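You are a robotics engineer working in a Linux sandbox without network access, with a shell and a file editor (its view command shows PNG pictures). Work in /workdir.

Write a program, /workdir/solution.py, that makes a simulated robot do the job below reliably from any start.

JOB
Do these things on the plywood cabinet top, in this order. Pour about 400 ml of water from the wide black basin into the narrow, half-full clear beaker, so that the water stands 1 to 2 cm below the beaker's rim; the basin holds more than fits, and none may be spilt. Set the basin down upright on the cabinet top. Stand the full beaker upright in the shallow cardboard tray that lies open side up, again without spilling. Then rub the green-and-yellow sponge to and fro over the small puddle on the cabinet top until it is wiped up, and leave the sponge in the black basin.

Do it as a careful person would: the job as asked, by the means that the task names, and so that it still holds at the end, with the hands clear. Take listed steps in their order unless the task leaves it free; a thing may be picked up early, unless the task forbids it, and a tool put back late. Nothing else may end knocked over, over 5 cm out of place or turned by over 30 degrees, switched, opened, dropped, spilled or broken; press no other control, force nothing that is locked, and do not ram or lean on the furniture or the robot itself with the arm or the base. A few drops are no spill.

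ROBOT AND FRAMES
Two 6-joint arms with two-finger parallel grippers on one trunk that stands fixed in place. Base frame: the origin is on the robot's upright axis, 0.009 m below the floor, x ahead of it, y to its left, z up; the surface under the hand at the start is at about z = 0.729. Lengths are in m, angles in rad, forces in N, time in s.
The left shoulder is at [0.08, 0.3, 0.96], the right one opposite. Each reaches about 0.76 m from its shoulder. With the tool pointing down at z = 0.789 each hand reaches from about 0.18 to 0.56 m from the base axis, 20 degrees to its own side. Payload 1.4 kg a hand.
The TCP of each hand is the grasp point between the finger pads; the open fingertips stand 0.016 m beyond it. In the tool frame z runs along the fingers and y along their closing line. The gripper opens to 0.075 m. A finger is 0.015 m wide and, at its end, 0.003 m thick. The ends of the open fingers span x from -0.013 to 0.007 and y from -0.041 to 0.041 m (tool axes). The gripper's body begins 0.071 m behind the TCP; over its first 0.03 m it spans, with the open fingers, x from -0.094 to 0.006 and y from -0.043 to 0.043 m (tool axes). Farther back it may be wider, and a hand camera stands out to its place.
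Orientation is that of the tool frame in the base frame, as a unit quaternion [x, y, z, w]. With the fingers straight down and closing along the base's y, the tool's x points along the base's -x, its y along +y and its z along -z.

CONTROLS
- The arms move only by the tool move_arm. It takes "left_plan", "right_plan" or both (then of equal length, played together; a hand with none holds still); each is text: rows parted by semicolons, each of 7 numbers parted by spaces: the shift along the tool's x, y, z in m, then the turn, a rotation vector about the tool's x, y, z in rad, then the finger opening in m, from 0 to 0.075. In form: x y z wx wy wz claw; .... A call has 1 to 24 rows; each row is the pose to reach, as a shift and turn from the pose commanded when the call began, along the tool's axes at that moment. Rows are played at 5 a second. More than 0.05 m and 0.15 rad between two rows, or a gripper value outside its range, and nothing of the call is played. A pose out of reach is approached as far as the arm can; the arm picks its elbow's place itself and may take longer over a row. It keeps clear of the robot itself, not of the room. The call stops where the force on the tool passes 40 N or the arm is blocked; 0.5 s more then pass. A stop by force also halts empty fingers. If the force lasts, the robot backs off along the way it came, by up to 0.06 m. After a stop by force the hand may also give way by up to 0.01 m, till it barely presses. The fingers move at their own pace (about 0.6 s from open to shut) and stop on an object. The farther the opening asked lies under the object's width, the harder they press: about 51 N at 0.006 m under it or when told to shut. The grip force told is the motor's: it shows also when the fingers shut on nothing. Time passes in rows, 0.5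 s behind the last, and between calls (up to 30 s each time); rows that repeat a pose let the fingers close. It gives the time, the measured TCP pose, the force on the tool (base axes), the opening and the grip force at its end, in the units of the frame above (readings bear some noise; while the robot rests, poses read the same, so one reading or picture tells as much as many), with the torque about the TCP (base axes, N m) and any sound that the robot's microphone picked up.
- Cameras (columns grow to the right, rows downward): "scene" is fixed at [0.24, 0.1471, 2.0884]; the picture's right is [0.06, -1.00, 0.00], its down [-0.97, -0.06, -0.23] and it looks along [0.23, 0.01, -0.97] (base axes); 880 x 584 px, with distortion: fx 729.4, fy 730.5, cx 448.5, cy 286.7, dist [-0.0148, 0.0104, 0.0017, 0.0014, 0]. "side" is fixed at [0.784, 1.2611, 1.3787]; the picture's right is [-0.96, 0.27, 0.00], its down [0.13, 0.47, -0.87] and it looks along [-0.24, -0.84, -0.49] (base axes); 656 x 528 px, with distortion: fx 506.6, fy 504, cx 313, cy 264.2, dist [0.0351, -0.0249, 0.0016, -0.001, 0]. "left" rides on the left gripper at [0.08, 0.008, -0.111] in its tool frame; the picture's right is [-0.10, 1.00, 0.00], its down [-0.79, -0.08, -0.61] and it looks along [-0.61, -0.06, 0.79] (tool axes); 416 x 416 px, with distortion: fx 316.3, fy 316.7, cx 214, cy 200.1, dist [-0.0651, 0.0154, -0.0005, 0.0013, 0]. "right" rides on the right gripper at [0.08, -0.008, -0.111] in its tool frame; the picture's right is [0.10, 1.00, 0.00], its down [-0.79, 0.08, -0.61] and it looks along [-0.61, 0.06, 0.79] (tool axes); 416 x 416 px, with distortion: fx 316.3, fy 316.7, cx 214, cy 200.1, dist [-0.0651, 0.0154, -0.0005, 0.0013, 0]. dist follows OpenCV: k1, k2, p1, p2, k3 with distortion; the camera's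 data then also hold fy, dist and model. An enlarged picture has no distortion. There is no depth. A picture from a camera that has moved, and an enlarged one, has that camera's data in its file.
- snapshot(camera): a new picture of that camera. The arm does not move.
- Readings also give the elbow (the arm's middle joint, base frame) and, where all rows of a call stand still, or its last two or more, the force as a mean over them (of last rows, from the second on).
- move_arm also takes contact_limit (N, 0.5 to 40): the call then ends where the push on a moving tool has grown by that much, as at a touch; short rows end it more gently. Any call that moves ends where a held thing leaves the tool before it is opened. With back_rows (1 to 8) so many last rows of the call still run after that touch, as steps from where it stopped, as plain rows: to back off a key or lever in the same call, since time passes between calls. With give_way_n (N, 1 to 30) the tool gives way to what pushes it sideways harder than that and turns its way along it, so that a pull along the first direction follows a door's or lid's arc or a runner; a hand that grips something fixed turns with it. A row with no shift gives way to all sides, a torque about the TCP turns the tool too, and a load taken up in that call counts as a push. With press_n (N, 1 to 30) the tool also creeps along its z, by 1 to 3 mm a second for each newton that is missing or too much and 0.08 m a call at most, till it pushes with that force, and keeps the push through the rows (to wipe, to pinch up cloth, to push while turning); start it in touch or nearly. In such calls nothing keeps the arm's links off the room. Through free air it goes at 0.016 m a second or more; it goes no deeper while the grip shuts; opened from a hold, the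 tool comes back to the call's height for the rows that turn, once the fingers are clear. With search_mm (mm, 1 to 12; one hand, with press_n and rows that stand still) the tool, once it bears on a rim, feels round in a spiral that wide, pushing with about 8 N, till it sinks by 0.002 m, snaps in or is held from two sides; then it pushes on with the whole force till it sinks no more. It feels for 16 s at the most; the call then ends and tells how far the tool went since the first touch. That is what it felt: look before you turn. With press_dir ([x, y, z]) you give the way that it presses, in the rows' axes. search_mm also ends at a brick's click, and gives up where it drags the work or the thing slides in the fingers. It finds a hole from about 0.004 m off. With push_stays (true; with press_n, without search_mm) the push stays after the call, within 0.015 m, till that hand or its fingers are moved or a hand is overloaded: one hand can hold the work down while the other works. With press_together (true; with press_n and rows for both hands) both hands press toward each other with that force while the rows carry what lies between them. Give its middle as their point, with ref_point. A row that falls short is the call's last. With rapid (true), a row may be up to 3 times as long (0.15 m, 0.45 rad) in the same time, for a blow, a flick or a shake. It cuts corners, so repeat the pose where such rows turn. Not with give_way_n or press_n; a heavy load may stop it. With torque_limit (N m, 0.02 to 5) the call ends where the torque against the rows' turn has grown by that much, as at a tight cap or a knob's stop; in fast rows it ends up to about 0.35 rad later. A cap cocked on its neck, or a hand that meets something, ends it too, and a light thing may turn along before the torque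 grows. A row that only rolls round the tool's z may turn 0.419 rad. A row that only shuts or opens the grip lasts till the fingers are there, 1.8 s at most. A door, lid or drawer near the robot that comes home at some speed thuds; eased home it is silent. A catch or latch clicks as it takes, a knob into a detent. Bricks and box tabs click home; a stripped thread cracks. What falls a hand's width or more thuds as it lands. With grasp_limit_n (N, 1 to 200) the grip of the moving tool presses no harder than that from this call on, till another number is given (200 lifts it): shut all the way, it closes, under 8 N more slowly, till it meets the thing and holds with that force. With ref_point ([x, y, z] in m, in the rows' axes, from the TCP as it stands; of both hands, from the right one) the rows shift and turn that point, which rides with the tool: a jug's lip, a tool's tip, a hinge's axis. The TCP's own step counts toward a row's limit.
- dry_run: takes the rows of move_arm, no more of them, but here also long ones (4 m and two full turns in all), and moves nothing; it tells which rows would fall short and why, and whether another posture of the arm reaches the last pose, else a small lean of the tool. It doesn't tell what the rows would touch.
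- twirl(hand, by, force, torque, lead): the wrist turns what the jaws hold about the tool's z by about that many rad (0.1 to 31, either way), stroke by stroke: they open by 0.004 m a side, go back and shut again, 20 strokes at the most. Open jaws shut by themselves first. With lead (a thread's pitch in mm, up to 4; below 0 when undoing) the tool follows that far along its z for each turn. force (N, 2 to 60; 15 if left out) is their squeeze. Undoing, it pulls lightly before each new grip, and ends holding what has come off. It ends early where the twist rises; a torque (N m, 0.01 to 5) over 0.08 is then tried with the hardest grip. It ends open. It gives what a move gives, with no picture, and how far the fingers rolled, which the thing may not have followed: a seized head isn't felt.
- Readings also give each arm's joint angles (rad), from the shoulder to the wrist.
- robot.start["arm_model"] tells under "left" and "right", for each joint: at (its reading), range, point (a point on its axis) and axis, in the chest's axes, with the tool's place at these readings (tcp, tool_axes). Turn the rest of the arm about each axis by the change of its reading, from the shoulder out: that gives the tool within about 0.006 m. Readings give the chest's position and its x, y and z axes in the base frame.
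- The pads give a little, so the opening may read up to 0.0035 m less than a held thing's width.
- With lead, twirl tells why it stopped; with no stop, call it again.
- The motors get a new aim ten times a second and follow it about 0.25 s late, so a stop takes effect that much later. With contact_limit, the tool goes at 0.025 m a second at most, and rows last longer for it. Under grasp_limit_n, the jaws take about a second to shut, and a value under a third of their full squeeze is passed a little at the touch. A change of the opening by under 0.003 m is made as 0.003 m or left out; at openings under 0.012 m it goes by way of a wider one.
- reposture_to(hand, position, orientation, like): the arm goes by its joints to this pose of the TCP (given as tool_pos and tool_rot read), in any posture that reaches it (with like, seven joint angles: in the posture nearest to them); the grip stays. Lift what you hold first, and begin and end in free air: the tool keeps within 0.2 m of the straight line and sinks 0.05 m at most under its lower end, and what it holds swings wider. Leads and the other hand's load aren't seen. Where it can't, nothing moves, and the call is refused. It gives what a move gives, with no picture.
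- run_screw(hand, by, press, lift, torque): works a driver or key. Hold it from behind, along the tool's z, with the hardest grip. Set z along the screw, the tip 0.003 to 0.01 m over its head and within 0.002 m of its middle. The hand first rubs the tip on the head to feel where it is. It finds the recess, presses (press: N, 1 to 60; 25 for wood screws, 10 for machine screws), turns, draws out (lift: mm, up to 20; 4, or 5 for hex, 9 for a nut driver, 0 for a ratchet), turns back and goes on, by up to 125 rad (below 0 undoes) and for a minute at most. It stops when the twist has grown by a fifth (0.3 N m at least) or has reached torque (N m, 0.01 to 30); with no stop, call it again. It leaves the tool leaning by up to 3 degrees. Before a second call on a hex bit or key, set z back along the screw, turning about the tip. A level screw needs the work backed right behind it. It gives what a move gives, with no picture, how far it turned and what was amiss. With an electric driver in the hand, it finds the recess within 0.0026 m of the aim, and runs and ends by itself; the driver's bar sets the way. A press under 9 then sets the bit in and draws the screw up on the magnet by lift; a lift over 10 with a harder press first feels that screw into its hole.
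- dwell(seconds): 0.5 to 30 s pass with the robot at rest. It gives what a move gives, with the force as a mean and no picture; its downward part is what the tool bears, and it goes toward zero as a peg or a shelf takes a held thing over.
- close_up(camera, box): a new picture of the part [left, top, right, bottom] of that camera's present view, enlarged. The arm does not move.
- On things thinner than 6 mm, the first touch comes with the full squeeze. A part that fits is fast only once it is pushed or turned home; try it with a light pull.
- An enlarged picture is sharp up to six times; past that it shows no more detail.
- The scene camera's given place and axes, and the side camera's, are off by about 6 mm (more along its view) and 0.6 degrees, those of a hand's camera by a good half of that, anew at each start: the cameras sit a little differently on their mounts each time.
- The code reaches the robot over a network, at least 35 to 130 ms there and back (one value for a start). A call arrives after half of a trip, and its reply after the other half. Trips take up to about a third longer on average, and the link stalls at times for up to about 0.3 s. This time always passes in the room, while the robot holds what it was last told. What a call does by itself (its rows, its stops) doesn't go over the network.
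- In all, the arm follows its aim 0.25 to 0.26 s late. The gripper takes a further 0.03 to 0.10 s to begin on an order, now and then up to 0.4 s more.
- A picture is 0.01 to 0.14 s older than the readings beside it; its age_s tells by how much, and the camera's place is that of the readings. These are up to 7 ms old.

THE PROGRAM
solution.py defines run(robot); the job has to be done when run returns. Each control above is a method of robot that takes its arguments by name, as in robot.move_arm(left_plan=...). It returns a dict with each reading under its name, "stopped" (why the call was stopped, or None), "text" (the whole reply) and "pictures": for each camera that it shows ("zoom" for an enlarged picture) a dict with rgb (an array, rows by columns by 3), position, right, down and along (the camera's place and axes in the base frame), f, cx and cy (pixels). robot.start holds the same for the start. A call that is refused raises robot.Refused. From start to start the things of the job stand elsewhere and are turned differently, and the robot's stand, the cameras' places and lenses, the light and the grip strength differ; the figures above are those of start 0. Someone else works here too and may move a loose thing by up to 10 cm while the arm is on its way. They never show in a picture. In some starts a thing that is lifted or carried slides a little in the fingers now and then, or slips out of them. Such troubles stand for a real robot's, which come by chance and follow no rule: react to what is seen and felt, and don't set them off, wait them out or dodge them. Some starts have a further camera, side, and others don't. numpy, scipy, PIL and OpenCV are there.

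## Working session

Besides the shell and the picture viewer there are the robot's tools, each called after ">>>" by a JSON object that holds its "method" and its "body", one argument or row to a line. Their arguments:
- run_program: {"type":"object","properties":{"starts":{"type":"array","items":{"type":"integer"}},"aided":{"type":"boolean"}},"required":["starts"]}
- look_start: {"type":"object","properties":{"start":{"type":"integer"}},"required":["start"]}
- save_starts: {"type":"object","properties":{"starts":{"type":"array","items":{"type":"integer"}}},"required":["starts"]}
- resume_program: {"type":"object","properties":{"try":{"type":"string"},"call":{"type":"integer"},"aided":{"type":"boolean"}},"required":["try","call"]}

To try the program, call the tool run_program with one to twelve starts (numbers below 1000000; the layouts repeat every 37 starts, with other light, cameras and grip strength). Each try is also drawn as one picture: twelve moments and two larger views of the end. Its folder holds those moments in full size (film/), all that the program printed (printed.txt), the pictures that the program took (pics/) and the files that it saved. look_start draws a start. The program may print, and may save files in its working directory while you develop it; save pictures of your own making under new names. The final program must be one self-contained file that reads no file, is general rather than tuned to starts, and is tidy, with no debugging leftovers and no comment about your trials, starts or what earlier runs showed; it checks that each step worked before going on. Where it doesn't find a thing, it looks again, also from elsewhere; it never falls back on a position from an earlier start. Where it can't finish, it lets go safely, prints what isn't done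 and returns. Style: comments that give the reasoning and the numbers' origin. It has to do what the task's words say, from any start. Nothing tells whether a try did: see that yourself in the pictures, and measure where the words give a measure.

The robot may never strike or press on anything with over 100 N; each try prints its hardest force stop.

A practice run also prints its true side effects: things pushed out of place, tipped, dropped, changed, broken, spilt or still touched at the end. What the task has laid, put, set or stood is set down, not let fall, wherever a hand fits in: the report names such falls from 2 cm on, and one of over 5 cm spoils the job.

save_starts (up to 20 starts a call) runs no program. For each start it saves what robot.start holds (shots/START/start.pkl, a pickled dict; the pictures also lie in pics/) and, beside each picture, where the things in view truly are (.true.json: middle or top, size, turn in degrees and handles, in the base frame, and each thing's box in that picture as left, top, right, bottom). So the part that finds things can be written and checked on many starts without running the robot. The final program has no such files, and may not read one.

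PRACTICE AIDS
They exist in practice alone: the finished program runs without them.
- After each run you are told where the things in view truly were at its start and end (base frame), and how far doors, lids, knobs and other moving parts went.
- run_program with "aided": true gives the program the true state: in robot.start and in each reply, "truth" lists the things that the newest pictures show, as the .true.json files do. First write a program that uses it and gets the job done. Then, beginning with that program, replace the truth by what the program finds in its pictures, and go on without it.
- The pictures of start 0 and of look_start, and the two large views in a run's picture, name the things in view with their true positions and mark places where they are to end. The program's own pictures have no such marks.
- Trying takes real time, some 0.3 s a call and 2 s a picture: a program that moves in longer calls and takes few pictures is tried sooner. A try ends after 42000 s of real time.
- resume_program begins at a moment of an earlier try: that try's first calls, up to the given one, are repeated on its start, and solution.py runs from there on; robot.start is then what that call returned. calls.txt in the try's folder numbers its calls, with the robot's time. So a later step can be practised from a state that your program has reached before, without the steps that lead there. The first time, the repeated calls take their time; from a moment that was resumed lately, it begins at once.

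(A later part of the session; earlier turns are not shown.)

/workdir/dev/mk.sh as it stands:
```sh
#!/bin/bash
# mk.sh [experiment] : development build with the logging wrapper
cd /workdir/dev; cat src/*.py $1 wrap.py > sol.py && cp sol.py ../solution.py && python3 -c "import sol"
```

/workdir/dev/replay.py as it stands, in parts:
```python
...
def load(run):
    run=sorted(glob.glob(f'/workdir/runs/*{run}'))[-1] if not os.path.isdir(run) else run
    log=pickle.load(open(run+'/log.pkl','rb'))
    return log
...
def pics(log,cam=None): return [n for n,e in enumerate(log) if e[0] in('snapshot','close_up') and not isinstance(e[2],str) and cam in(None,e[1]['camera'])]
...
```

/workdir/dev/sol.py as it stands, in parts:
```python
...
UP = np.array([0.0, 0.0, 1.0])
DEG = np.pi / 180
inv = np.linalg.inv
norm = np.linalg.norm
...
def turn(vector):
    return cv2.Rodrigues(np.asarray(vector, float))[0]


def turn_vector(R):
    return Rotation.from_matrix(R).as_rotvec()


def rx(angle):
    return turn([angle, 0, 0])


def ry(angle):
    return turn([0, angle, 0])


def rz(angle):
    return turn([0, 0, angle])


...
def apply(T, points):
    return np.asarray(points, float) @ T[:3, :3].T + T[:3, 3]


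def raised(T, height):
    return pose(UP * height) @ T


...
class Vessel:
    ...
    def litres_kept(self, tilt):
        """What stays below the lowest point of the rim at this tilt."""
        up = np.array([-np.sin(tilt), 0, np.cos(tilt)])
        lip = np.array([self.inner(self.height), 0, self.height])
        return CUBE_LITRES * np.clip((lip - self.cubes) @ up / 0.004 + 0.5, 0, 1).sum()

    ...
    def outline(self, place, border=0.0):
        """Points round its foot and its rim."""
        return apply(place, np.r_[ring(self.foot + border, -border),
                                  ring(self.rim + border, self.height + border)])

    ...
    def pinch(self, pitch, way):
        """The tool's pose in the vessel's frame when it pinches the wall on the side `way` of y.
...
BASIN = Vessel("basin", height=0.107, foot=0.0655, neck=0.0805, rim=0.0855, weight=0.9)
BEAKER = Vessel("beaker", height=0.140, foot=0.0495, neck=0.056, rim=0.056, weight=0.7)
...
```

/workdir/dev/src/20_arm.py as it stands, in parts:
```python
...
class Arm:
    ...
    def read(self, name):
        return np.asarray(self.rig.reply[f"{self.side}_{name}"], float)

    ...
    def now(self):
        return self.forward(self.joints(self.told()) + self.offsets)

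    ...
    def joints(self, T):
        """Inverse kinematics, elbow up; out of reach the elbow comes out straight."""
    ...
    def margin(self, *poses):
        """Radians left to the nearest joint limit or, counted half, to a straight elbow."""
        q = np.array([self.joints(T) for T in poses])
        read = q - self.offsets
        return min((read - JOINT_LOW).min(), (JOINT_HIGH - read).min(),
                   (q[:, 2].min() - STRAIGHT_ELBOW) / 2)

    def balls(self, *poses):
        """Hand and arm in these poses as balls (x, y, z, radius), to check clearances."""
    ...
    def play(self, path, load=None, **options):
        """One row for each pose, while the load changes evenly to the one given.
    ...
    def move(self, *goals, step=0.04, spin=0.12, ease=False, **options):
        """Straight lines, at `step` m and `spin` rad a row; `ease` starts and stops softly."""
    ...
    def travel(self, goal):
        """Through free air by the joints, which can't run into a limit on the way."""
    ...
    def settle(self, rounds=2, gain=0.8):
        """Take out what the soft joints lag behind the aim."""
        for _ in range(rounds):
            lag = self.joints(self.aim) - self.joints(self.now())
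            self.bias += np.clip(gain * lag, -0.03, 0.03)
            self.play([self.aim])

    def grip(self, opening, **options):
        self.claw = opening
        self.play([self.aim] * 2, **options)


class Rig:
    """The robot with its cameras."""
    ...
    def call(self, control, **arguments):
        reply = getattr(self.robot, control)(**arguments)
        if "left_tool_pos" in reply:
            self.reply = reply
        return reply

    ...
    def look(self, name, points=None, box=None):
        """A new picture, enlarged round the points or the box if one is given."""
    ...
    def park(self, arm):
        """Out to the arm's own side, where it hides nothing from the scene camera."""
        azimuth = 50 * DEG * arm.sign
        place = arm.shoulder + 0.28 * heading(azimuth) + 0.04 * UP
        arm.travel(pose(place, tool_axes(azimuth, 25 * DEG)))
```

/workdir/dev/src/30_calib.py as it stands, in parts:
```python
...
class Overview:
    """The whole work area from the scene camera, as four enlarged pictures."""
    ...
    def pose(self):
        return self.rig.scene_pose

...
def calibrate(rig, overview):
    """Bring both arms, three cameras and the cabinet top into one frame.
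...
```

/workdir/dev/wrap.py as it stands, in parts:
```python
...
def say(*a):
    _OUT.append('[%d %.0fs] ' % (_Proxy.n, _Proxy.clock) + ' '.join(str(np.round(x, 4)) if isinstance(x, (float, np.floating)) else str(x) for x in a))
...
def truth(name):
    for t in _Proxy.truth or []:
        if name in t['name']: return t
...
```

```bash
cd /workdir; cat dev/src/30_calib.py; cat dev/src/40_vessel.py
```

```text
# --------------------------------------------------------------- calibration

# All that either arm can reach on the cabinet, with a border.
WORK_LOW, WORK_HIGH = np.array([0.18, -0.66]), np.array([1.04, 0.48])
# Middle of the last 4 mm of the open fingers' outline, in the tool frame.
FINGERTIPS = np.array([[0.004, -0.0400, 0.0135], [0.004, 0.0400, 0.0135]])
# Places over the cabinet (for the left arm) with pitch, lean and roll in degrees: each shows
# the top to the hand camera, and together they work every joint.
SURVEY_POSES = (((0.42, 0.19, 0.97), 8, 0, 0), ((0.53, 0.21, 0.98), 22, -15, 65),
                ((0.60, 0.13, 1.00), 45, 25, 95), ((0.50, -0.02, 0.98), 30, -20, -70),
                ((0.42, 0.03, 0.96), 14, 20, -35))


class Overview:
    """The whole work area from the scene camera, as four enlarged pictures."""

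    def __init__(self, rig):
        self.rig = rig
        corners = [[x, y, rig.top] for x in (WORK_LOW[0], WORK_HIGH[0])
                   for y in (WORK_LOW[1], WORK_HIGH[1])]
        left, top, right, bottom = rig.box_round("scene", corners)
        u, v = (left + right) / 2, (top + bottom) / 2
        self.tiles = [rig.look("scene", box=[a, b, c, d])
                      for a, c in ((left, u + 6), (u - 6, right))
                      for b, d in ((top, v + 6), (v - 6, bottom))]

    @property
    def pose(self):
        return self.rig.scene_pose

    def flatten(self, grid, z):
        image = np.zeros(grid.xy.shape[:2] + (3,), np.float32)
        seen = np.zeros(grid.xy.shape[:2], bool)
        for tile in self.tiles:
            tile.pose = self.pose
            part, shown = tile.flatten(grid, z)
            image[shown], seen = part[shown], seen | shown
        return image, seen


def grain(image, seen):
    """Fine detail of the bright surfaces, whatever the light; dark things are masked out."""
    level = np.log(image + 20) @ np.float32([0.2, 0.3, 0.5])
    bright = image.mean(-1)
    mask = cv2.erode(np.uint8(seen & (bright > 0.5 * np.percentile(bright[seen], 80))), disc(2))
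    fine, coarse = (blur(level * mask, s) / (blur(mask, s) + 1e-6) for s in (1, 3))
    return np.tanh((fine - coarse) * mask / 0.02), mask


def peak_shift(before, peak, after):
    """Where a parabola through three samples has its top."""
    return 0.5 * (before - after) / np.minimum(before + after - 2 * peak, -1e-9)


def match_grain(view, pattern, grid, z):
    """Pairs of a hand camera's rays and the spots of the mapped top that they meet."""
    half = 14
    flat = np.array([[grid.step, 0, grid.low[0]], [0, grid.step, grid.low[1]], [0, 0, z], [0, 0, 1]])
    cell_to_pixel = view.K @ inv(view.pose)[:3] @ flat
    cells = grid.cell(grid.xy)
    offset = grid.at_height(z) - view.pose[:3, 3]
    steep = (norm(offset, axis=-1) < 2.25 * -offset[..., 2]) & (offset @ view.pose[:3, 2] > 0)
    # The first search covers 6 degrees of error; each fit straightens the next one's patches.
    for search, tolerance in ((40, 4.0), (10, 1.5), (3, 0.6)):
        pixels = cv2.perspectiveTransform(cells, cell_to_pixel)
        detail, mask = grain(view.sample(pixels), view.shows(pixels) & steep)
        edge, pairs = half + search, []
        usable = cv2.blur(np.float32(mask), (2 * half + 1,) * 2)[edge:-edge:10, edge:-edge:10] > 0.8
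        for i, j in np.argwhere(usable) * 10 + edge:
            fit = cv2.matchTemplate(pattern[i - edge:i + edge + 1, j - edge:j + edge + 1],
                                    detail[i - half:i + half + 1, j - half:j + half + 1],
                                    cv2.TM_CCOEFF_NORMED)
            a, b = np.unravel_index(fit.argmax(), fit.shape)
            if fit[a, b] > 0.5 and 0 < a < 2 * search and 0 < b < 2 * search:
                pairs.append([i, j, i + a - search + peak_shift(*fit[a - 1:a + 2, b]),
                              j + b - search + peak_shift(*fit[a, b - 1:b + 2])])
        if len(pairs) < 30:
            return None
        here, there = np.float32(pairs)[:, :2].copy(), np.float32(pairs)[:, 2:].copy()
        H, agree = cv2.findHomography(here, there, cv2.RANSAC, tolerance)
        if H is None or agree.sum() < 30:
            return None
        cell_to_pixel = cell_to_pixel @ inv(H)
    there = there[agree.ravel() > 0].astype(float)
    there = there[np.linspace(0, len(there) - 1, 30).astype(int)]
    pixels = cv2.perspectiveTransform(there[None], cell_to_pixel)[0]
    return view.rays(pixels), np.c_[grid.place(there), np.full(len(there), z)]


def fingertip_rays(views, mount):
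    """The fingers are what stays dark in all of a hand's pictures."""
    gray = np.max([blur(view.rgb.mean(-1), 0.6) for view in views], 0)
    expected = apply(inv(mount), FINGERTIPS) @ views[0].K.T
    tips = []
    for u, v in (expected[:, :2] / expected[:, 2:] - 40).astype(int):
        patch = cv2.resize(gray[v:v + 80, u:u + 80], None, fx=4, fy=4, interpolation=cv2.INTER_CUBIC)
        parts, _ = ndimage.label(patch < (np.percentile(patch, 1) + np.median(patch)) / 2)
        if not parts[-1].any():
            return None
        rows, columns = np.nonzero(parts == np.bincount(parts[-1])[1:].argmax() + 1)
        end = rows < rows.min() + 32
        tips.append([u + (columns[end].mean() - 1.5) / 4, v + (rows[end].mean() - 1.5) / 4])
    return views[0].rays(tips)


def calibrate(rig, overview):
    """Bring both arms, three cameras and the cabinet top into one frame.

    The hands lie up to 6 degrees off their readings, too much for a full beaker. The plywood's
    grain, seen by the scene camera and from several poses of each hand, gives the joint offsets,
    the cameras' true places and the top's height in one least-squares fit.
    """
    grid = Grid(WORK_LOW, WORK_HIGH, 0.0015)
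    pattern, _ = grain(*overview.flatten(grid, rig.top))
    sights, tips = [], {}
    homes = {arm: arm.home for arm in (rig.right, rig.left)}
    for arm in homes:
        views = []
        for place, pitch, lean, roll in SURVEY_POSES:
            place = np.array(place) * [1, arm.sign, 1]
            arm.travel(pose(place, tool_axes(arm.bearing(place), pitch * DEG,
                                             lean * DEG * arm.sign, roll * DEG * arm.sign)))
            views.append(rig.look(arm.side))
            pairs = match_grain(views[-1], pattern, grid, rig.top)
            if pairs:
                sights.append((arm, arm.joints(arm.told()), pairs[0],
                               apply(inv(rig.scene_pose), pairs[1])))
        rig.park(arm)
        if sum(sight[0] is arm for sight in sights) < 2:
            raise Trouble(f"the {arm.side} camera doesn't make out the cabinet top")
        tips[arm] = fingertip_rays(views, arm.mount)

    # Unknowns, in units of the errors that the robot's description gives: the scene camera, the
    # top's height, and for each arm its joint offsets, its camera's seat and the few millimetres
    # by which the TCP is off in the start pose.
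    arm_spread = ([0.006, 0.012, 0.012, 0.06, 0.04, 0.05] + 3 * [0.004] + [0.003, 0.003, 0.005]
                  + 3 * [0.002])
    spread = np.array(3 * [0.008] + [0.005, 0.005, 0.01] + [0.015] + 2 * arm_spread)

    def unpack(scaled):
        x, found = scaled * spread, {}
        for (arm, home), part in zip(homes.items(), x[7:].reshape(2, -1)):
            shift = part[12:] + (arm.forward(home) - arm.forward(home + part[:6]))[:3, 3]
            found[arm] = part[:6], shift, arm.mount @ small_pose(part[6:])
        return rig.scene_pose @ small_pose(x), rig.top + x[6], found

    def misfit(scaled):
        scene, top, found = unpack(scaled)
        errors = [0.3 * scaled]
        for arm, q, hand_rays, scene_rays in sights:
            offsets, shift, mount = found[arm]
            camera = pose(shift) @ arm.forward(q + offsets) @ mount
            gap = hit_level(camera, hand_rays, top) - hit_level(scene, scene_rays, top)
            errors.append(gap[:, :2].ravel() / 0.01)
        for arm, rays in tips.items():
            if rays is not None:
                seen = hit_level(found[arm][2], rays, FINGERTIPS[0, 2])
                errors.append((seen - FINGERTIPS)[:, :2].ravel() / 0.002)
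        return np.concatenate(errors)

    fit = least_squares(misfit, np.zeros(len(spread)), loss="soft_l1")
    DBG('calib', locals())
    rig.scene_pose, rig.top, found = unpack(fit.x)
    for arm, (offsets, shift, mount) in found.items():
        q = arm.joints(arm.command)
        arm.offsets, arm.shift, arm.mount = offsets, shift, mount
        arm.shoulder = arm.shoulder + shift
        arm.command, arm.aim = arm.forward(q), arm.forward(q + offsets)


# ------------------------------------------------------------------- vessels

class Vessel:
    """A round, thin-walled vessel. Its frame sits in the middle of its foot, z up its axis."""

    def __init__(self, name, height, foot, neck, rim, weight):
        """Outer radii at the foot, of the wall at the top and of the rim; empty weight in N."""
        self.name, self.height, self.weight = name, height, weight
        self.foot, self.neck, self.rim = foot, neck, rim
        self.slope = np.arctan2(neck - foot, height)
        # Its inside as cubes of 4 mm, to reckon volumes and centres of mass at any tilt.
        across = np.arange(-0.086, 0.09, 0.004)
        cubes = np.stack(np.meshgrid(across, across, np.arange(WALL + 0.002, height, 0.004)), -1)
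        self.cubes = cubes[norm(cubes[..., :2], axis=-1) < self.inner(cubes[..., 2])]

    def inner(self, height):
        return self.foot - WALL + height * np.tan(self.slope)

    def litres_at(self, level):
        return 1000 * np.pi * self.inner((level + WALL) / 2) ** 2 * (level - WALL)

    def litres_kept(self, tilt):
        """What stays below the lowest point of the rim at this tilt."""
        up = np.array([-np.sin(tilt), 0, np.cos(tilt)])
        lip = np.array([self.inner(self.height), 0, self.height])
        return CUBE_LITRES * np.clip((lip - self.cubes) @ up / 0.004 + 0.5, 0, 1).sum()

    def load(self, place, litres):
        """Weight times (x, y, z, 1) of its centre of mass, in the vessel's frame."""
        lowest = np.argsort(self.cubes @ place[2, :3])[:max(int(litres / CUBE_LITRES), 1)]
        return (9.8 * litres * np.r_[self.cubes[lowest].mean(0), 1]
                + self.weight * np.array([0, 0, 0.4 * self.height, 1]))

    def gap(self, place, balls):
        """Least distance from these balls to the vessel, taken as solid."""
        local = apply(inv(place), balls[:, :3])
        radius = np.interp(local[:, 2], [0, self.height], [self.foot, self.rim])
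        out = norm(local[:, :2], axis=1) - radius
        over = np.abs(local[:, 2] - self.height / 2) - self.height / 2
        distance = np.where((out > 0) & (over > 0), np.hypot(out, over), np.maximum(out, over))
        return (distance - balls[:, 3]).min()

    def outline(self, place, border=0.0):
        """Points round its foot and its rim."""
        return apply(place, np.r_[ring(self.foot + border, -border),
                                  ring(self.rim + border, self.height + border)])

    def balls(self, place):
        return np.c_[self.outline(place), np.zeros(72)]

    def pinch(self, pitch, way):
        """The tool's pose in the vessel's frame when it pinches the wall on the side `way` of y.

        Both vessels are wider than the gripper opens. The fingers lie flat on the wall, pitched
        forward for reach, and go as deep as the gripper's body (0.071 m behind the TCP) lets
        them, since the water's weight levers them apart. The TCP lies ahead of the wall's apex,
        so that the part of the slanting fingers that is under the rim is centred on it.
        """
        depth = min(0.071 * np.cos(pitch) - 0.006 * np.sin(pitch) - 0.012, 0.032)
        lean = rx(-way * self.slope)
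        tcp = [0, way * (self.neck - WALL / 2), self.height] + lean @ [0.014 * np.tan(pitch), 0, -depth]
        return pose(tcp, lean @ ry(-pitch) @ FINGERS_DOWN)


# Sizes are read off enlarged pictures of the two; the weights are those of so much plastic.
WALL = 0.003
CUBE_LITRES = 1000 * 0.004 ** 3
BASIN = Vessel("basin", height=0.107, foot=0.0655, neck=0.0805, rim=0.0855, weight=0.9)
BEAKER = Vessel("beaker", height=0.140, foot=0.0495, neck=0.056, rim=0.056, weight=0.7)
```

```bash
cd /workdir; cat dev/e4.py; cat dev/replay.py; cat dev/v.py; cat dev/s.sh; cat dev/ed.py; cat dev/sheet.py
```

```text
def pour_place(beaker, way, lip, tilt, inside=0.03, over=None):
    if over is None: over = min(0.015 + (inside + 0.003) / np.tan(tilt + BASIN.slope), 0.125)
    return pose(beaker[:3, 3], rz(way)) @ pose([inside - BEAKER.rim, 0, BEAKER.height + over], ry(tilt)) @ pose([-BASIN.rim, 0, -BASIN.height], rz(-lip))
def run(robot):
    rig = Rig(robot)
    rig.park(rig.left); rig.park(rig.right)
    ov = Overview(rig); calibrate(rig, ov)
    rig.look('scene')
    B, K = np.array(truth('basin')['centre']), np.array(truth('beaker')['centre'])
    arm, eye = rig.left, rig.right
    beaker = pose([*K[:2], rig.top])
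    G = BASIN.pinch(45 * DEG, 1)
    c = [pose([*B[:2], rig.top], rz(a * DEG)) for a in range(-90, 90, 10)]
    V = max(c, key=lambda V: min(arm.margin(V @ G, raised(V @ G, 0.07)), 0.4) + min(BEAKER.gap(beaker, arm.balls(V @ G)) - 0.03, 0) * 20)
    T = V @ G
    tilts = np.array([20, 35, 50, 62]) * DEG
    way, lip = max(((w * DEG, l * DEG) for w in range(-180, -60, 10) for l in (-90, -105, -120, -135)), key=lambda a: arm.margin(*[pour_place(beaker, *a, t) @ G for t in tilts]))
    P = [pour_place(beaker, way, lip, t) for t in tilts]
    say('margin', arm.margin(T, raised(T, 0.07)), 'pour', way / DEG, lip / DEG, arm.margin(*[p @ G for p in P]))
    busy = np.concatenate([arm.balls(*[p @ G for p in P])] + [BASIN.balls(p) for p in P])
    best = None
    for az in (-70, -50, -30, 30, 50, 70):
        for spin in range(-90, 91, 15):
            for dist in (0.36, 0.42):
                a = way + np.pi + az * DEG
                R = rz(a) @ ry(42 * DEG) @ np.array([[0, 0, 1], [1, 0, 0], [0, 1, 0]]) @ rz(spin * DEG)
                W = pose(beaker[:3, 3] + 0.13 * UP - dist * R[:, 2], R @ rx(-8 * DEG)) @ inv(eye.mount)
                m = eye.margin(W)
                if m < 0.1: continue
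                b = eye.balls(W); gap = (norm(b[:, None, :3] - busy[None, :, :3], axis=-1) - b[:, None, 3] - busy[None, :, 3]).min()
                sc = min(m, 0.3) + 10 * min(gap, 0.06) + 0.002 * abs(az) - 0.0005 * abs(spin)
                if best is None or sc > best[0]: best = (sc, W, az, spin, dist, m, gap)
    say('watch', best[2:])
    def tr(tag):
        t = truth('basin'); T = arm.now()
        say(tag, 'dp', ((T[:3, 3] - arm.aim[:3, 3]) * 1e3).round(0), 'dr', np.degrees(turn_vector(T[:3, :3] @ arm.aim[:3, :3].T)).round(1), 'bias', np.degrees(arm.bias).round(1), 'o', arm.read('opening'), t and ('inhand', ((apply(G @ inv(T), t['centre']) - [0, 0, .0535]) * 1e3).round(0), t['tilt'], t['yaw']))
    arm.travel(raised(T, 0.12)); arm.move(raised(T, 0.07)); arm.settle(); rig.look(arm.side)
    arm.grip(0.045); arm.move(T, step=0.012); arm.settle(); tr('down')
    arm.grip(0.015); arm.grip(0.0); tr('shut'); rig.look(arm.side)
    litres = 0.65
    arm.move(raised(T, 0.006), step=0.001, load=inv(G) @ BASIN.load(V, litres)); tr('ff')
    arm.move(raised(T, 0.03), step=0.006, ease=True); tr('up'); arm.settle(); tr('settled'); rig.look(arm.side)
    P0 = pour_place(beaker, way, lip, 0, -0.03, 0.03)
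    arm.move(pose([*P0[:2, 3], rig.top + 0.05], P0[:3, :3]) @ G, step=0.012, spin=0.05, ease=True); tr('near')
    eye.travel(best[1])
    pts = np.r_[BEAKER.outline(beaker, 0.01), BEAKER.outline(raised(beaker, 0.05), 0.01)]
    rig.look('right')
    p = pour_place(beaker, way, lip, 20 * DEG, 0.0, 0.08); arm.move(p @ G, step=0.01, spin=0.03, ease=True, load=inv(G) @ BASIN.load(p, litres)); arm.settle(1); tr('20')
    for t in (26, 29, 32, 35, 38, 41, 44, 47, 50):
        p = pour_place(beaker, way, lip, t * DEG); litres = min(litres, BASIN.litres_kept(t * DEG))
        arm.move(p @ G, step=0.006, spin=0.01, load=inv(G) @ BASIN.load(p, litres)); rig.look('right', pts); 
        rig.call('dwell', seconds=2); rig.look('right', pts); tr(t)
        if t in (26, 44): side_look(rig, np.r_[pts, BASIN.outline(p, 0.03)]); rig.look('scene', np.r_[pts, BASIN.outline(p, 0.03)]); rig.look('left')
    p = pour_place(beaker, way, lip, 35 * DEG); arm.move(p @ G, step=0.01, spin=0.03, ease=True, load=inv(G) @ BASIN.load(p, litres)); rig.look('right', pts)
    arm.move(P0 @ G, step=0.01, spin=0.05, ease=True, load=inv(G) @ BASIN.load(V, litres))
    arm.move(raised(T, 0.03), step=0.015, ease=True); arm.settle(1); tr('back'); arm.move(T, step=0.004); arm.play([T] * 4, load=np.zeros(4)); tr('down'); arm.grip(0.045); arm.move(raised(T, 0.12)); rig.look('scene', BEAKER.outline(beaker, 0.1))
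import pickle,cv2,glob,sys,os,numpy as np
def load(run):
    run=sorted(glob.glob(f'/workdir/runs/*{run}'))[-1] if not os.path.isdir(run) else run
    log=pickle.load(open(run+'/log.pkl','rb'))
    return log
def unpack(r):
    r=dict(r);r['pictures']={c:{k:(cv2.imdecode(v,1) if k=='rgb' else v) for k,v in p.items()} for c,p in r['pictures'].items()};return r
def img(log,n): return list(unpack(log[n][2])['pictures'].values())[0]['rgb'][...,::-1].copy()
def pics(log,cam=None): return [n for n,e in enumerate(log) if e[0] in('snapshot','close_up') and not isinstance(e[2],str) and cam in(None,e[1]['camera'])]
class End(BaseException): pass
class Replay:
    is_replay=1
    class Refused(Exception): pass
    def __init__(s,log,upto=None): s.log=log[:upto];s.start=unpack(log[0][2]);s.n=0
    def __getattr__(s,name):
        def f(**kw):
            s.n+=1
            if s.n>=len(s.log) or s.log[s.n][0]!=name: raise End(f'diverged at {s.n} {name}')
            r=s.log[s.n][2]
            if isinstance(r,str): raise s.Refused(r)
            return unpack(r)
        return f
import sys
from replay import *
from sheet import sheet
# v.py run cols height n n n ...
log=load(sys.argv[1]);h=int(sys.argv[3]);ns=[int(a) for a in sys.argv[4:]]
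ims=[img(log,n) for n in ns];ims=[cv2.resize(i,None,fx=h/i.shape[0],fy=h/i.shape[0],interpolation=cv2.INTER_AREA) for i in ims]
sheet(ims,'/workdir/dev/sh0.png',int(sys.argv[2]),None,1,ns)
#!/bin/bash
cat $(ls -d /workdir/runs/*start$1 | tail -1)/say.txt | sed 's/  */ /g; s/\[ /[/g; s/ \]/]/g'
def sub(f,a,b):
    f='/workdir/dev/'+f;s=open(f).read();assert s.count(a)==1,(f,s.count(a),a);open(f,'w').write(s.replace(a,b))
import sys,cv2,numpy as np
def sheet(paths,out,cols=3,crop=None,scale=1.0,labels=None):
    ims=[]
    for i,p in enumerate(paths):
        im=cv2.imread(p) if isinstance(p,str) else p.copy()
        if crop: im=im[crop[1]:crop[3],crop[0]:crop[2]]
        im=cv2.resize(im,None,fx=scale,fy=scale,interpolation=cv2.INTER_AREA if scale<1 else cv2.INTER_CUBIC)
        if labels: cv2.putText(im,str(labels[i]),(4,16),0,0.55,(0,0,255),2)
        ims.append(im)
    h=max(i.shape[0] for i in ims);w=max(i.shape[1] for i in ims)
    rows=(len(ims)+cols-1)//cols
    S=np.zeros((rows*h,cols*w,3),np.uint8)
    for i,im in enumerate(ims): S[i//cols*h:i//cols*h+im.shape[0],i%cols*w:i%cols*w+im.shape[1]]=im
    cv2.imwrite(out,S)
```

```bash
cd /workdir/dev; ./s.sh 19; python3 -c "
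from replay import *
log=load('start19'); print([(n,log[n][1]['camera']) for n in pics(log) if n>30])"; cat /workdir/shots/19/pics/*scene*.true.json | head -c 2500
```

```text
[30 54s] calib rms [1.4 0.8 0.6 1.2 1. 1.5 1. 0.5 0.9 0.7] top 0.7255 true [0.728, 0.196, 0.727] scene [0.1 -0.4 -0.9 -0.5 0. -0.8]
[30 54s] right dq [0.3 0.8 -0.7 -4.7 -0.2 2.8] seat [-3.1 -2.7 -5.] tips [1.1 -35.7 1.3 42.2]
[30 54s] left dq [-0.3 0.9 -1. -2.5 -0.2 -1.8] seat [1.2 -0.6 -1.3] tips [3.7 -41.6 3.5 38.5]
[31 54s] margin 0.3069 pour -130.0 -135.0 0.4708
[31 54s] watch (30, -30, 0.36, np.float64(0.3610510417128894), np.float64(0.09121001717289588))
[40 66s] down dp [0. -1. -1.] dr [0.1 -0.3 0.2] bias [-0.1 0.6 0.3 -0.4 -0.2 0.2] o 0.0449 ('inhand', array([-0., 1., 2.]), 0, -115.0)
[42 68s] shut dp [5. -5. 4.] dr [-1.2 -1.4 -0.3] bias [-0.1 0.6 0.3 -0.4 -0.2 0.2] o 0.0049 ('inhand', array([5., 2., -2.]), 2, -112.0)
[44 70s] ff dp [7. -5. 0.] dr [-1.6 -1.7 0.2] bias [-0.1 0.6 0.3 -0.4 -0.2 0.2] o 0.0049 ('inhand', array([2., 3., -5.]), 2, -112.0)
[45 72s] up dp [-1. -3. -18.] dr [-0.8 0.7 0.3] bias [-0.1 0.6 0.3 -0.4 -0.2 0.2] o 0.0049 ('inhand', array([1., 4., -6.]), 5, -112.0)
[47 74s] settled dp [-1. 0. -1.] dr [0.1 0. -0.1] bias [-0. -0.8 -0.1 1. -0.6 1.] o 0.0049 ('inhand', array([1., 3., -6.]), 5, -112.0)
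[49 78s] near dp [-1. 4. -2.] dr [0.6 0.6 0.6] bias [-0. -0.8 -0.1 1. -0.6 1.] o 0.0049 ('inhand', array([4., 5., -6.]), 5, -136.0)
[53 88s] 20 dp [-0. 2. -2.] dr [0.7 0.5 -0.1] bias [-0.1 -1. -0.2 0.6 -0.5 1.] o 0.0049 ('inhand', array([5., 3., -7.]), 24, -137.0)
[57 93s] 26 dp [1. -1. 6.] dr [-0. 0. -0.3] bias [-0.1 -1. -0.2 0.6 -0.5 1.] o 0.0049 ('inhand', array([6., 3., -7.]), 30, -137.0)
[64 98s] 29 dp [2. 0. 6.] dr [0. -0.2 -0.] bias [-0.1 -1. -0.2 0.6 -0.5 1.] o 0.0049 ('inhand', array([6., 3., -7.]), 33, -137.0)
[68 103s] 32 dp [-0. 1. 4.] dr [0.1 -0.1 0.1] bias [-0.1 -1. -0.2 0.6 -0.5 1.] o 0.0046 ('inhand', array([6., 2., -6.]), 36, -137.0)
[72 107s] 35 dp [2. 0. 8.] dr [0. -0.2 -0.1] bias [-0.1 -1. -0.2 0.6 -0.5 1.] o 0.0046 ('inhand', array([5., 2., -6.]), 39, -138.0)
[76 112s] 38 dp [2. 1. 9.] dr [-0.1 -0.7 0.1] bias [-0.1 -1. -0.2 0.6 -0.5 1.] o 0.0046 ('inhand', array([6., 3., -6.]), 42, -137.0)
[80 117s] 41 dp [2. -0. 12.] dr [-0.1 -0.7 -0.2] bias [-0.1 -1. -0.2 0.6 -0.5 1.] o 0.0046 ('inhand', array([6., 3., -6.]), 45, -138.0)
[84 121s] 44 dp [1. 0. 13.] dr [-0.2 -0.9 0.2] bias [-0.1 -1. -0.2 0.6 -0.5 1.] o 0.0046 ('inhand', array([7., 2., -5.]), 48, -138.0)
[91 126s] 47 dp [1. 1. 14.] dr [-0.2 -0.9 0.1] bias [-0.1 -1. -0.2 0.6 -0.5 1.] o 0.0046 ('inhand', array([7., 3., -5.]), 51, -138.0)
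[95 131s] 50 dp [-0. 1. 19.] dr [-0.4 -1. 0.3] bias [-0.1 -1. -0.2 0.6 -0.5 1.] o 0.0046 ('inhand', array([7., 3., -5.]), 54, -138.0)
[100 142s] back dp [3. -0. 7.] dr [-0.1 -0.9 0.] bias [0.1 0.8 -0. 0.9 -0.7 0.1] o 0.0046 ('inhand', array([5., 1., -4.]), 4, -111.0)
[102 146s] down dp [4. -0. 7.] dr [-0.3 -0.6 0.2] bias [0.1 0.8 -0. 0.9 -0.7 0.1] o 0.0046 ('inhand', array([6., 0., -3.]), 3, -110.0)
[(31, 'scene'), (36, 'left'), (43, 'left'), (48, 'left'), (51, 'right'), (55, 'right'), (57, 'right'), (58, 'side'), (59, 'scene'), (60, 'left'), (62, 'right'), (64, 'right'), (66, 'right'), (68, 'right'), (70, 'right'), (72, 'right'), (74, 'right'), (76, 'right'), (78, 'right'), (80, 'right'), (82, 'right'), (84, 'right'), (85, 'side'), (86, 'scene'), (87, 'left'), (89, 'right'), (91, 'right'), (93, 'right'), (95, 'right'), (97, 'right'), (105, 'scene')]
{"time_s": 0.0, "things": [{"name": "black plastic basin", "centre": [0.686, 0.126, 0.781], "size": [0.172, 0.164, 0.107], "yaw": -115.0, "tilt": 0, "foot_top_z": [0.727, 0.834], "box": [387, 305, 473, 390]}, {"name": "milky plastic beaker", "centre": [0.529, -0.079, 0.797], "size": [0.112, 0.112, 0.14], "yaw": 28.0, "tilt": 0, "foot_top_z": [0.727, 0.867], "box": [399, 194, 454, 262]}, {"name": "plywood cabinet top", "top": [0.728, 0.196, 0.727], "size": [1.18, 0.66], "yaw": -90.0}, {"name": "hollow", "top": [0.595, -0.356, 0.731], "size": [0.212, 0.3], "yaw": -15.0}, {"name": "sponge", "centre": [0.447, 0.178, 0.744], "corners": [[0.496, 0.202, 0.73], [0.407, 0.214, 0.73], [0.399, 0.155, 0.73], [0.487, 0.142, 0.744]], "top_z": 0.759, "box": [507, 280, 559, 327]}, {"name": "left side wall", "centre": [0.483, -0.327, 0.747], "handles": [[0.496, -0.269, 0.762]], "moves": "turns", "axis": [0.25, 0.97, 0.02], "pivot": [0.485, -0.327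, 0.73], "now": 82.4, "shut_open": [90.0, 0.0], "box": [351, 95, 406, 205]}, {"name": "near end wall", "centre": [0.352, 0.364, 0.738], "handles": [[0.337, 0.363, 0.74]], "moves": "turns", "axis": [0.06, -1.0, 0.0], "pivot": [0.371, 0.365, 0.735], "now": -8.5, "shut_open": [90.0, 0.0], "box": [609, 337, 664, 385]}, {"name": "near left corner tab", "centre": [0.362, 0.238, 0.738], "handles": [[0.353, 0.24, 0.737]], "moves": "turns", "axis": [0.06, -0.99, 0.15], "pivot": [0.375, 0.237, 0.738], "now": 0.0, "shut_open": [92.0, 0.0]}, {"name": "near end wall", "centre": [0.351, 0.361, 0.733], "handles": [[0.337, 0.36, 0.733]], "moves": "turns", "axis": [0.07, -1.0, 0.0], "pivot": [0.37, 0.363, 0.733], "now": 0.0, "shut_open": [90.0, 0.0]}, {"name": "near left corner tab", "centre": [0.363, 0.236, 0.733], "handles": [[0.354, 0.237, 0.733]], "moves": "turns", "axis": [0.07, -1.0, 0.0], "pivot": [0.376, 0.235, 0.733], "now": -0.0, "shut_open": [92.0, 0.0]}, {"name": "near end wall", "centre": [0.352, 0.362, 0.731], "handles": [[0.337, 0.361, 0.731]], "moves": "turns", "axis": [0.05, -1.0, 0.0], "pivot": [0.371, 0.363, 0.731], "now": 0.0, "shut_open": [90.0, 0.0]}, {"name": "near left corner tab", "centre": [0.361, 0.236, 0.731], "handles": [[0.352, 0.237, 0.731]], "moves": "turns", "axis": [0.05, -1.0, 0.0], "pivot": [0.375, 0.235, 0.731], "now": -0.0, "shut_open": [92.0, 0.0]}, {"name": "near left corner tab", "centre": [0.358, 0.239, 0.728], "handles": [[0.349, 0.241, 0.728]], "moves": "turns", "axis": [0.04, -1.0, 0.0], "pivot": [0.371,
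```

View /workdir/start0/pics/000_scene.png

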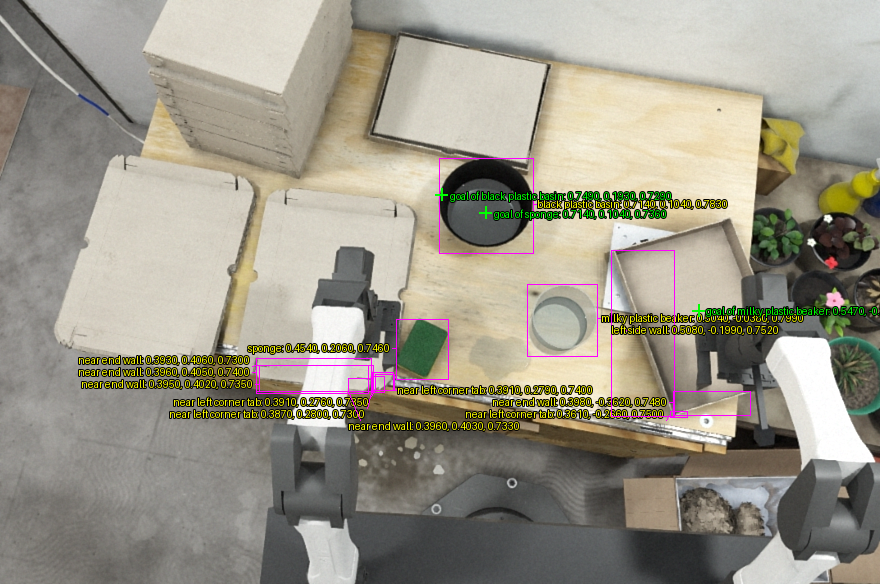

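```bash
cd /workdir/dev; python3 v.py start19 4 380 68 70 72 74 76 78 82 85 89 93 95 97
```

```text
(no output)
```

View /workdir/dev/sh0.png

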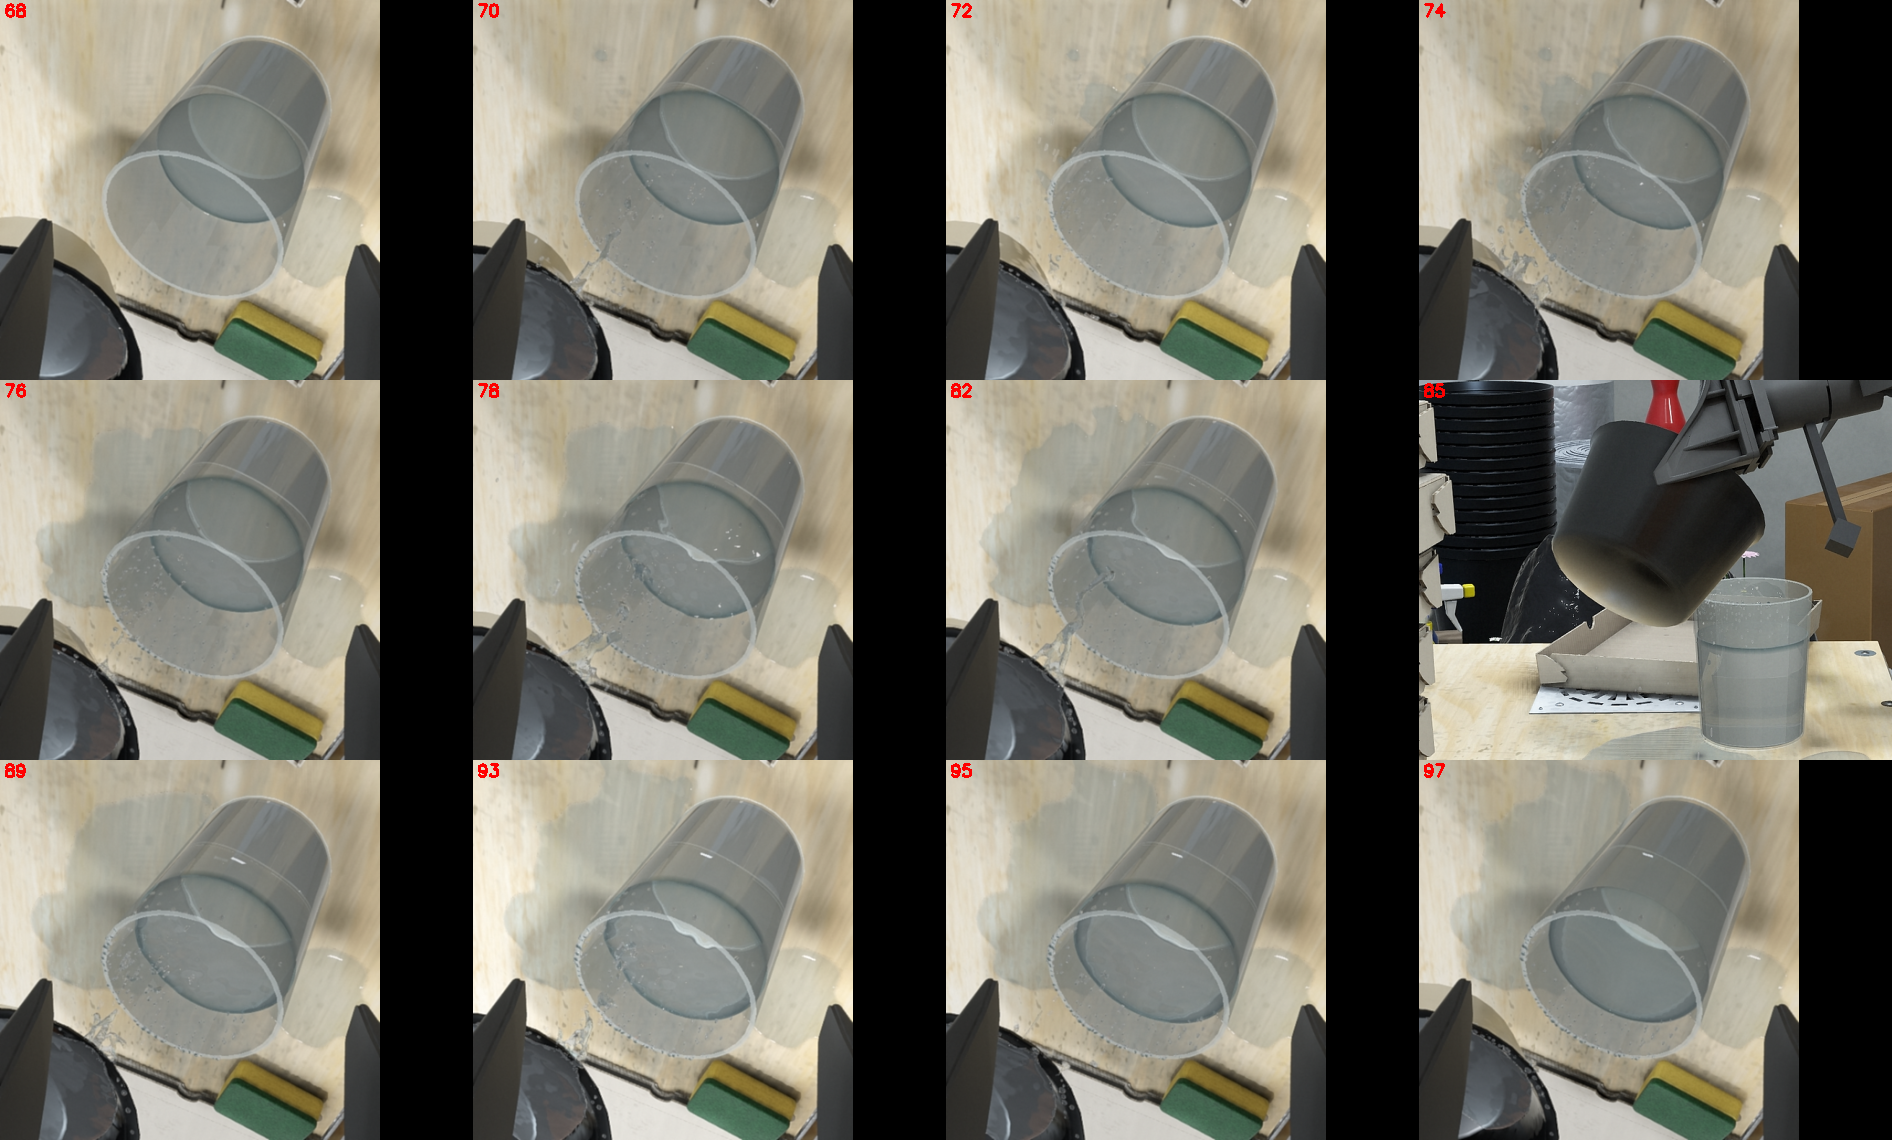

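```bash
cd /workdir/dev; cat > e5.py <<'EOF'
INSIDE, RATE, STOPS = 0.058, 2.0, (40, 45, 50)
def pour_place(beaker, way, lip, tilt, inside=INSIDE, over=None):
    if over is None: over = min((inside + 0.004) / np.tan(tilt + BASIN.slope) + 0.006, 0.125)
    return pose(beaker[:3, 3], rz(way)) @ pose([inside - BEAKER.rim, 0, BEAKER.height + over], ry(tilt)) @ pose([-BASIN.rim, 0, -BASIN.height], rz(-lip))
def run(robot):
    rig = Rig(robot)
    rig.park(rig.left); rig.park(rig.right)
    ov = Overview(rig); calibrate(rig, ov)
    rig.look('scene')
    B, K = np.array(truth('basin')['centre']), np.array(truth('beaker')['centre'])
    arm, eye = rig.left, rig.right
    beaker = pose([*K[:2], rig.top])
    G = BASIN.pinch(45 * DEG, 1)
    c = [pose([*B[:2], rig.top], rz(a * DEG)) for a in range(-90, 90, 10)]
    V = max(c, key=lambda V: min(arm.margin(V @ G, raised(V @ G, 0.07)), 0.4) + min(BEAKER.gap(beaker, arm.balls(V @ G)) - 0.03, 0) * 20)
    T = V @ G
    G = pose(G[:3, 3], turn(-np.array([4.6, 0, 3.5]) * DEG) @ G[:3, :3])
    tilts = np.array([25, 35, 50, 62]) * DEG
    way, lip = max(((w * DEG, l * DEG) for w in range(-180, -60, 10) for l in (-90, -105, -120, -135)), key=lambda a: arm.margin(*[pour_place(beaker, *a, t) @ G for t in tilts]))
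    P = [pour_place(beaker, way, lip, t) for t in tilts]
    say('margin', arm.margin(T, raised(T, 0.07)), 'pour', way / DEG, lip / DEG, arm.margin(*[p @ G for p in P]))
    busy = np.concatenate([arm.balls(*[p @ G for p in P])] + [BASIN.balls(p) for p in P])
    best = None
    for az in (-90, -80, -70, 70, 80, 90):
      for el in (10, 15, 20, 25, 30):
        for spin in range(-180, 180, 15):
            for dist in (0.28, 0.34):
                a = way + np.pi + az * DEG
                R = rz(a) @ ry(el * DEG) @ np.array([[0, 0, 1], [1, 0, 0], [0, 1, 0]]) @ rz(spin * DEG)
                W = pose(beaker[:3, 3] + 0.15 * UP - dist * R[:, 2], R @ rx(-12 * DEG)) @ inv(eye.mount)
                m = eye.margin(W)
                if m < 0.1: continue
                b = eye.balls(W); gap = (norm(b[:, None, :3] - busy[None, :, :3], axis=-1) - b[:, None, 3] - busy[None, :, 3]).min()
                gap = min(gap, (b[:, 2] - b[:, 3]).min() - rig.top - 0.05)
                sc = min(m, 0.2) + 10 * min(gap, 0.04) + 0.002 * abs(az) - 0.005 * el
                if best is None or sc > best[0]: best = (sc, W, az, el, spin, dist, m, gap)
    say('watch', best[2:])
    def tr(tag):
        t = truth('basin'); T = arm.now()
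        say(tag, 'dp', ((T[:3, 3] - arm.aim[:3, 3]) * 1e3).round(0), 'dr', np.degrees(turn_vector(T[:3, :3] @ arm.aim[:3, :3].T)).round(1), 'bias', np.degrees(arm.bias).round(1), 'F', arm.read('wrist_force'), t and ('inhand', ((apply(G @ inv(T), t['centre']) - [0, 0, .0535]) * 1e3).round(0), t['tilt'], t['yaw']))
    arm.travel(raised(T, 0.12)); arm.move(raised(T, 0.07)); arm.settle(); rig.look(arm.side)
    arm.grip(0.045); arm.move(T, step=0.012); arm.settle()
    arm.grip(0.015); arm.grip(0.0); tr('shut'); rig.look(arm.side)
    litres = 0.65
    T = V @ G
    arm.move(raised(T, 0.006), step=0.001, load=inv(G) @ BASIN.load(V, litres))
    arm.move(raised(T, 0.03), step=0.006, ease=True); tr('up'); arm.settle(); tr('settled'); rig.look(arm.side)
    P0 = pour_place(beaker, way, lip, 0, -0.03, 0.03)
    arm.move(pose([*P0[:2, 3], rig.top + 0.05], P0[:3, :3]) @ G, step=0.012, spin=0.05, ease=True)
    eye.travel(best[1])
    pts = np.r_[BEAKER.outline(raised(beaker, 0.04), 0.02), BEAKER.outline(raised(beaker, 0.07), 0.02)]
    rig.look('right')
    p = pour_place(beaker, way, lip, 20 * DEG, 0.0, 0.08); arm.move(p @ G, step=0.01, spin=0.03, ease=True, load=inv(G) @ BASIN.load(p, litres))
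    p = pour_place(beaker, way, lip, 30 * DEG); arm.move(p @ G, step=0.008, spin=0.02, ease=True, load=inv(G) @ BASIN.load(p, litres)); arm.settle(1); tr('30'); rig.look('right', pts)
    last = 30
    for t in STOPS:
        ps = [pour_place(beaker, way, lip, a * DEG) for a in np.linspace(last, t, int((t - last) / RATE * 5) + 1)[1:]]; last = t
        litres = min(litres, BASIN.litres_kept(t * DEG))
        arm.play([p @ G for p in ps], load=inv(G) @ BASIN.load(ps[-1], litres)); rig.look('right', pts); tr(t)
        arm.bias += 0.7 * (arm.joints(arm.aim) - arm.joints(arm.now()))
    for k in range(3):
        rig.call('dwell', seconds=1); rig.look('right', pts)
    p = pour_place(beaker, way, lip, 38 * DEG); arm.move(p @ G, step=0.01, spin=0.05, ease=True, load=inv(G) @ BASIN.load(p, litres)); rig.look('right', pts)
    rig.call('dwell', seconds=2); rig.look('right', pts)
    arm.move(pour_place(beaker, way, lip, 20 * DEG, 0.0, 0.08) @ G, P0 @ G, step=0.01, spin=0.05, ease=True, load=inv(G) @ BASIN.load(V, litres))
    arm.move(raised(T, 0.03), step=0.015, ease=True); arm.settle(1); arm.move(T, step=0.004); arm.settle(1); arm.play([T] * 4, load=np.zeros(4)); tr('down'); arm.grip(0.045); arm.move(raised(T, 0.12)); rig.look('scene', BEAKER.outline(beaker, 0.1))
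EOF
./mk.sh e5.py
```

```text
(no output)
```

>>> {"method": "run_program", "body": {
  "starts": [19],
  "aided": true
}}

```text
start 19: the program ran to its end; ended at 131 s after 82 calls; force stops 0; side effects: spilled 8 ml or g; sponge was laid on the spill, not wiped over it; something was spilt; picture: runs/009_start19/film.png
truly, at the start (base frame, m): black plastic basin middle [0.686, 0.126, 0.781], turned -115.0 degrees; milky plastic beaker middle [0.529, -0.079, 0.797], turned 28.0 degrees; plywood cabinet top top [0.728, 0.196, 0.727], turned -90.0 degrees; hollow top [0.595, -0.356, 0.731], turned -15.0 degrees; sponge middle [0.447, 0.178, 0.744]; left side wall middle [0.483, -0.327, 0.747], turned to 82.4 degrees (shut 90.0, open 0.0); near end wall middle [0.352, 0.364, 0.738], turned to -8.5 degrees (shut 90.0, open 0.0); near left corner tab middle [0.362, 0.238, 0.738], turned to 0.0 degrees (shut 92.0, open 0.0); near end wall middle [0.351, 0.361, 0.733], turned to 0.0 degrees (shut 90.0, open 0.0); near left corner tab middle [0.363, 0.236, 0.733], turned to -0.0 degrees (shut 92.0, open 0.0); near end wall middle [0.352, 0.362, 0.731], turned to 0.0 degrees (shut 90.0, open 0.0); near left corner tab middle [0.361, 0.236, 0.731], turned to -0.0 degrees (shut 92.0, open 0.0); near left corner tab middle [0.358, 0.239, 0.728], turned to 0.0 degrees (shut 92.0, open 0.0); near end wall middle [0.349, 0.365, 0.728], turned to 0.0 degrees (shut 90.0, open 0.0); left side wall middle [0.528, 0.246, 0.738], turned to -8.5 degrees (shut 90.0, open 0.0); flat tray blank middle [0.521, 0.373, 0.735], turned 93.0 degrees
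truly, at the end (base frame, m): black plastic basin middle [0.684, 0.127, 0.781], turned -117.0 degrees; milky plastic beaker middle [0.529, -0.079, 0.797], turned 28.0 degrees; plywood cabinet top top [0.728, 0.196, 0.727], turned -90.0 degrees; hollow top [0.595, -0.356, 0.731], turned -15.0 degrees; sponge middle [0.447, 0.178, 0.744]; far left corner tab middle [0.69, 0.258, 0.747], turned to -46.0 degrees (shut 92.0, open 0.0); far left corner tab middle [0.694, 0.251, 0.731], turned to -0.0 degrees (shut 92.0, open 0.0); far left corner tab middle [0.695, 0.258, 0.733], turned to -0.0 degrees (shut 92.0, open 0.0); left side wall middle [0.528, 0.246, 0.738], turned to -8.5 degrees (shut 90.0, open 0.0); left side wall middle [0.529, 0.245, 0.733], turned to -0.0 degrees (shut 90.0, open 0.0); left side wall middle [0.528, 0.242, 0.731], turned to -0.0 degrees (shut 90.0, open 0.0); left side wall middle [0.821, 0.195, 0.746], turned to 82.4 degrees (shut 90.0, open 0.0); right side wall middle [0.828, 0.193, 0.749], turned to 89.5 degrees (shut 90.0, open 0.0); far end wall middle [0.684, 0.383, 0.749], turned to -46.0 degrees (shut 90.0, open 0.0); far left corner tab middle [0.536, -0.175, 0.75], turned to 89.2 degrees (shut 92.0, open 0.0); far end wall middle [0.691, 0.377, 0.731], turned to 0.0 degrees (shut 90.0, open 0.0)
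truly, parts that move: left side wall turns from 90 (shut) to 0 (open) degrees: 82.4 at the start, 82.4 to 82.4 on the way, 82.4 at the end; near end wall turns from 90 (shut) to 0 (open) degrees: -8.5 at the start, -8.5 to -8.5 on the way, -8.5 at the end; near left corner tab turns from 92 (shut) to 0 (open) degrees: 0 at the start, 0 to 0 on the way, 0 at the end; near end wall turns from 90 (shut) to 0 (open) degrees: 0 at the start, 0 to 0 on the way, 0 at the end; near left corner tab turns from 92 (shut) to 0 (open) degrees: -0 at the start, -0 to -0 on the way, -0 at the end; near end wall turns from 90 (shut) to 0 (open) degrees: 0 at the start, 0 to 0 on the way, 0 at the end; near left corner tab turns from 92 (shut) to 0 (open) degrees: -0 at the start, -0 to -0 on the way, -0 at the end; near left corner tab turns from 92 (shut) to 0 (open) degrees: 0 at the start, 0 to 0 on the way, 0 at the end
```

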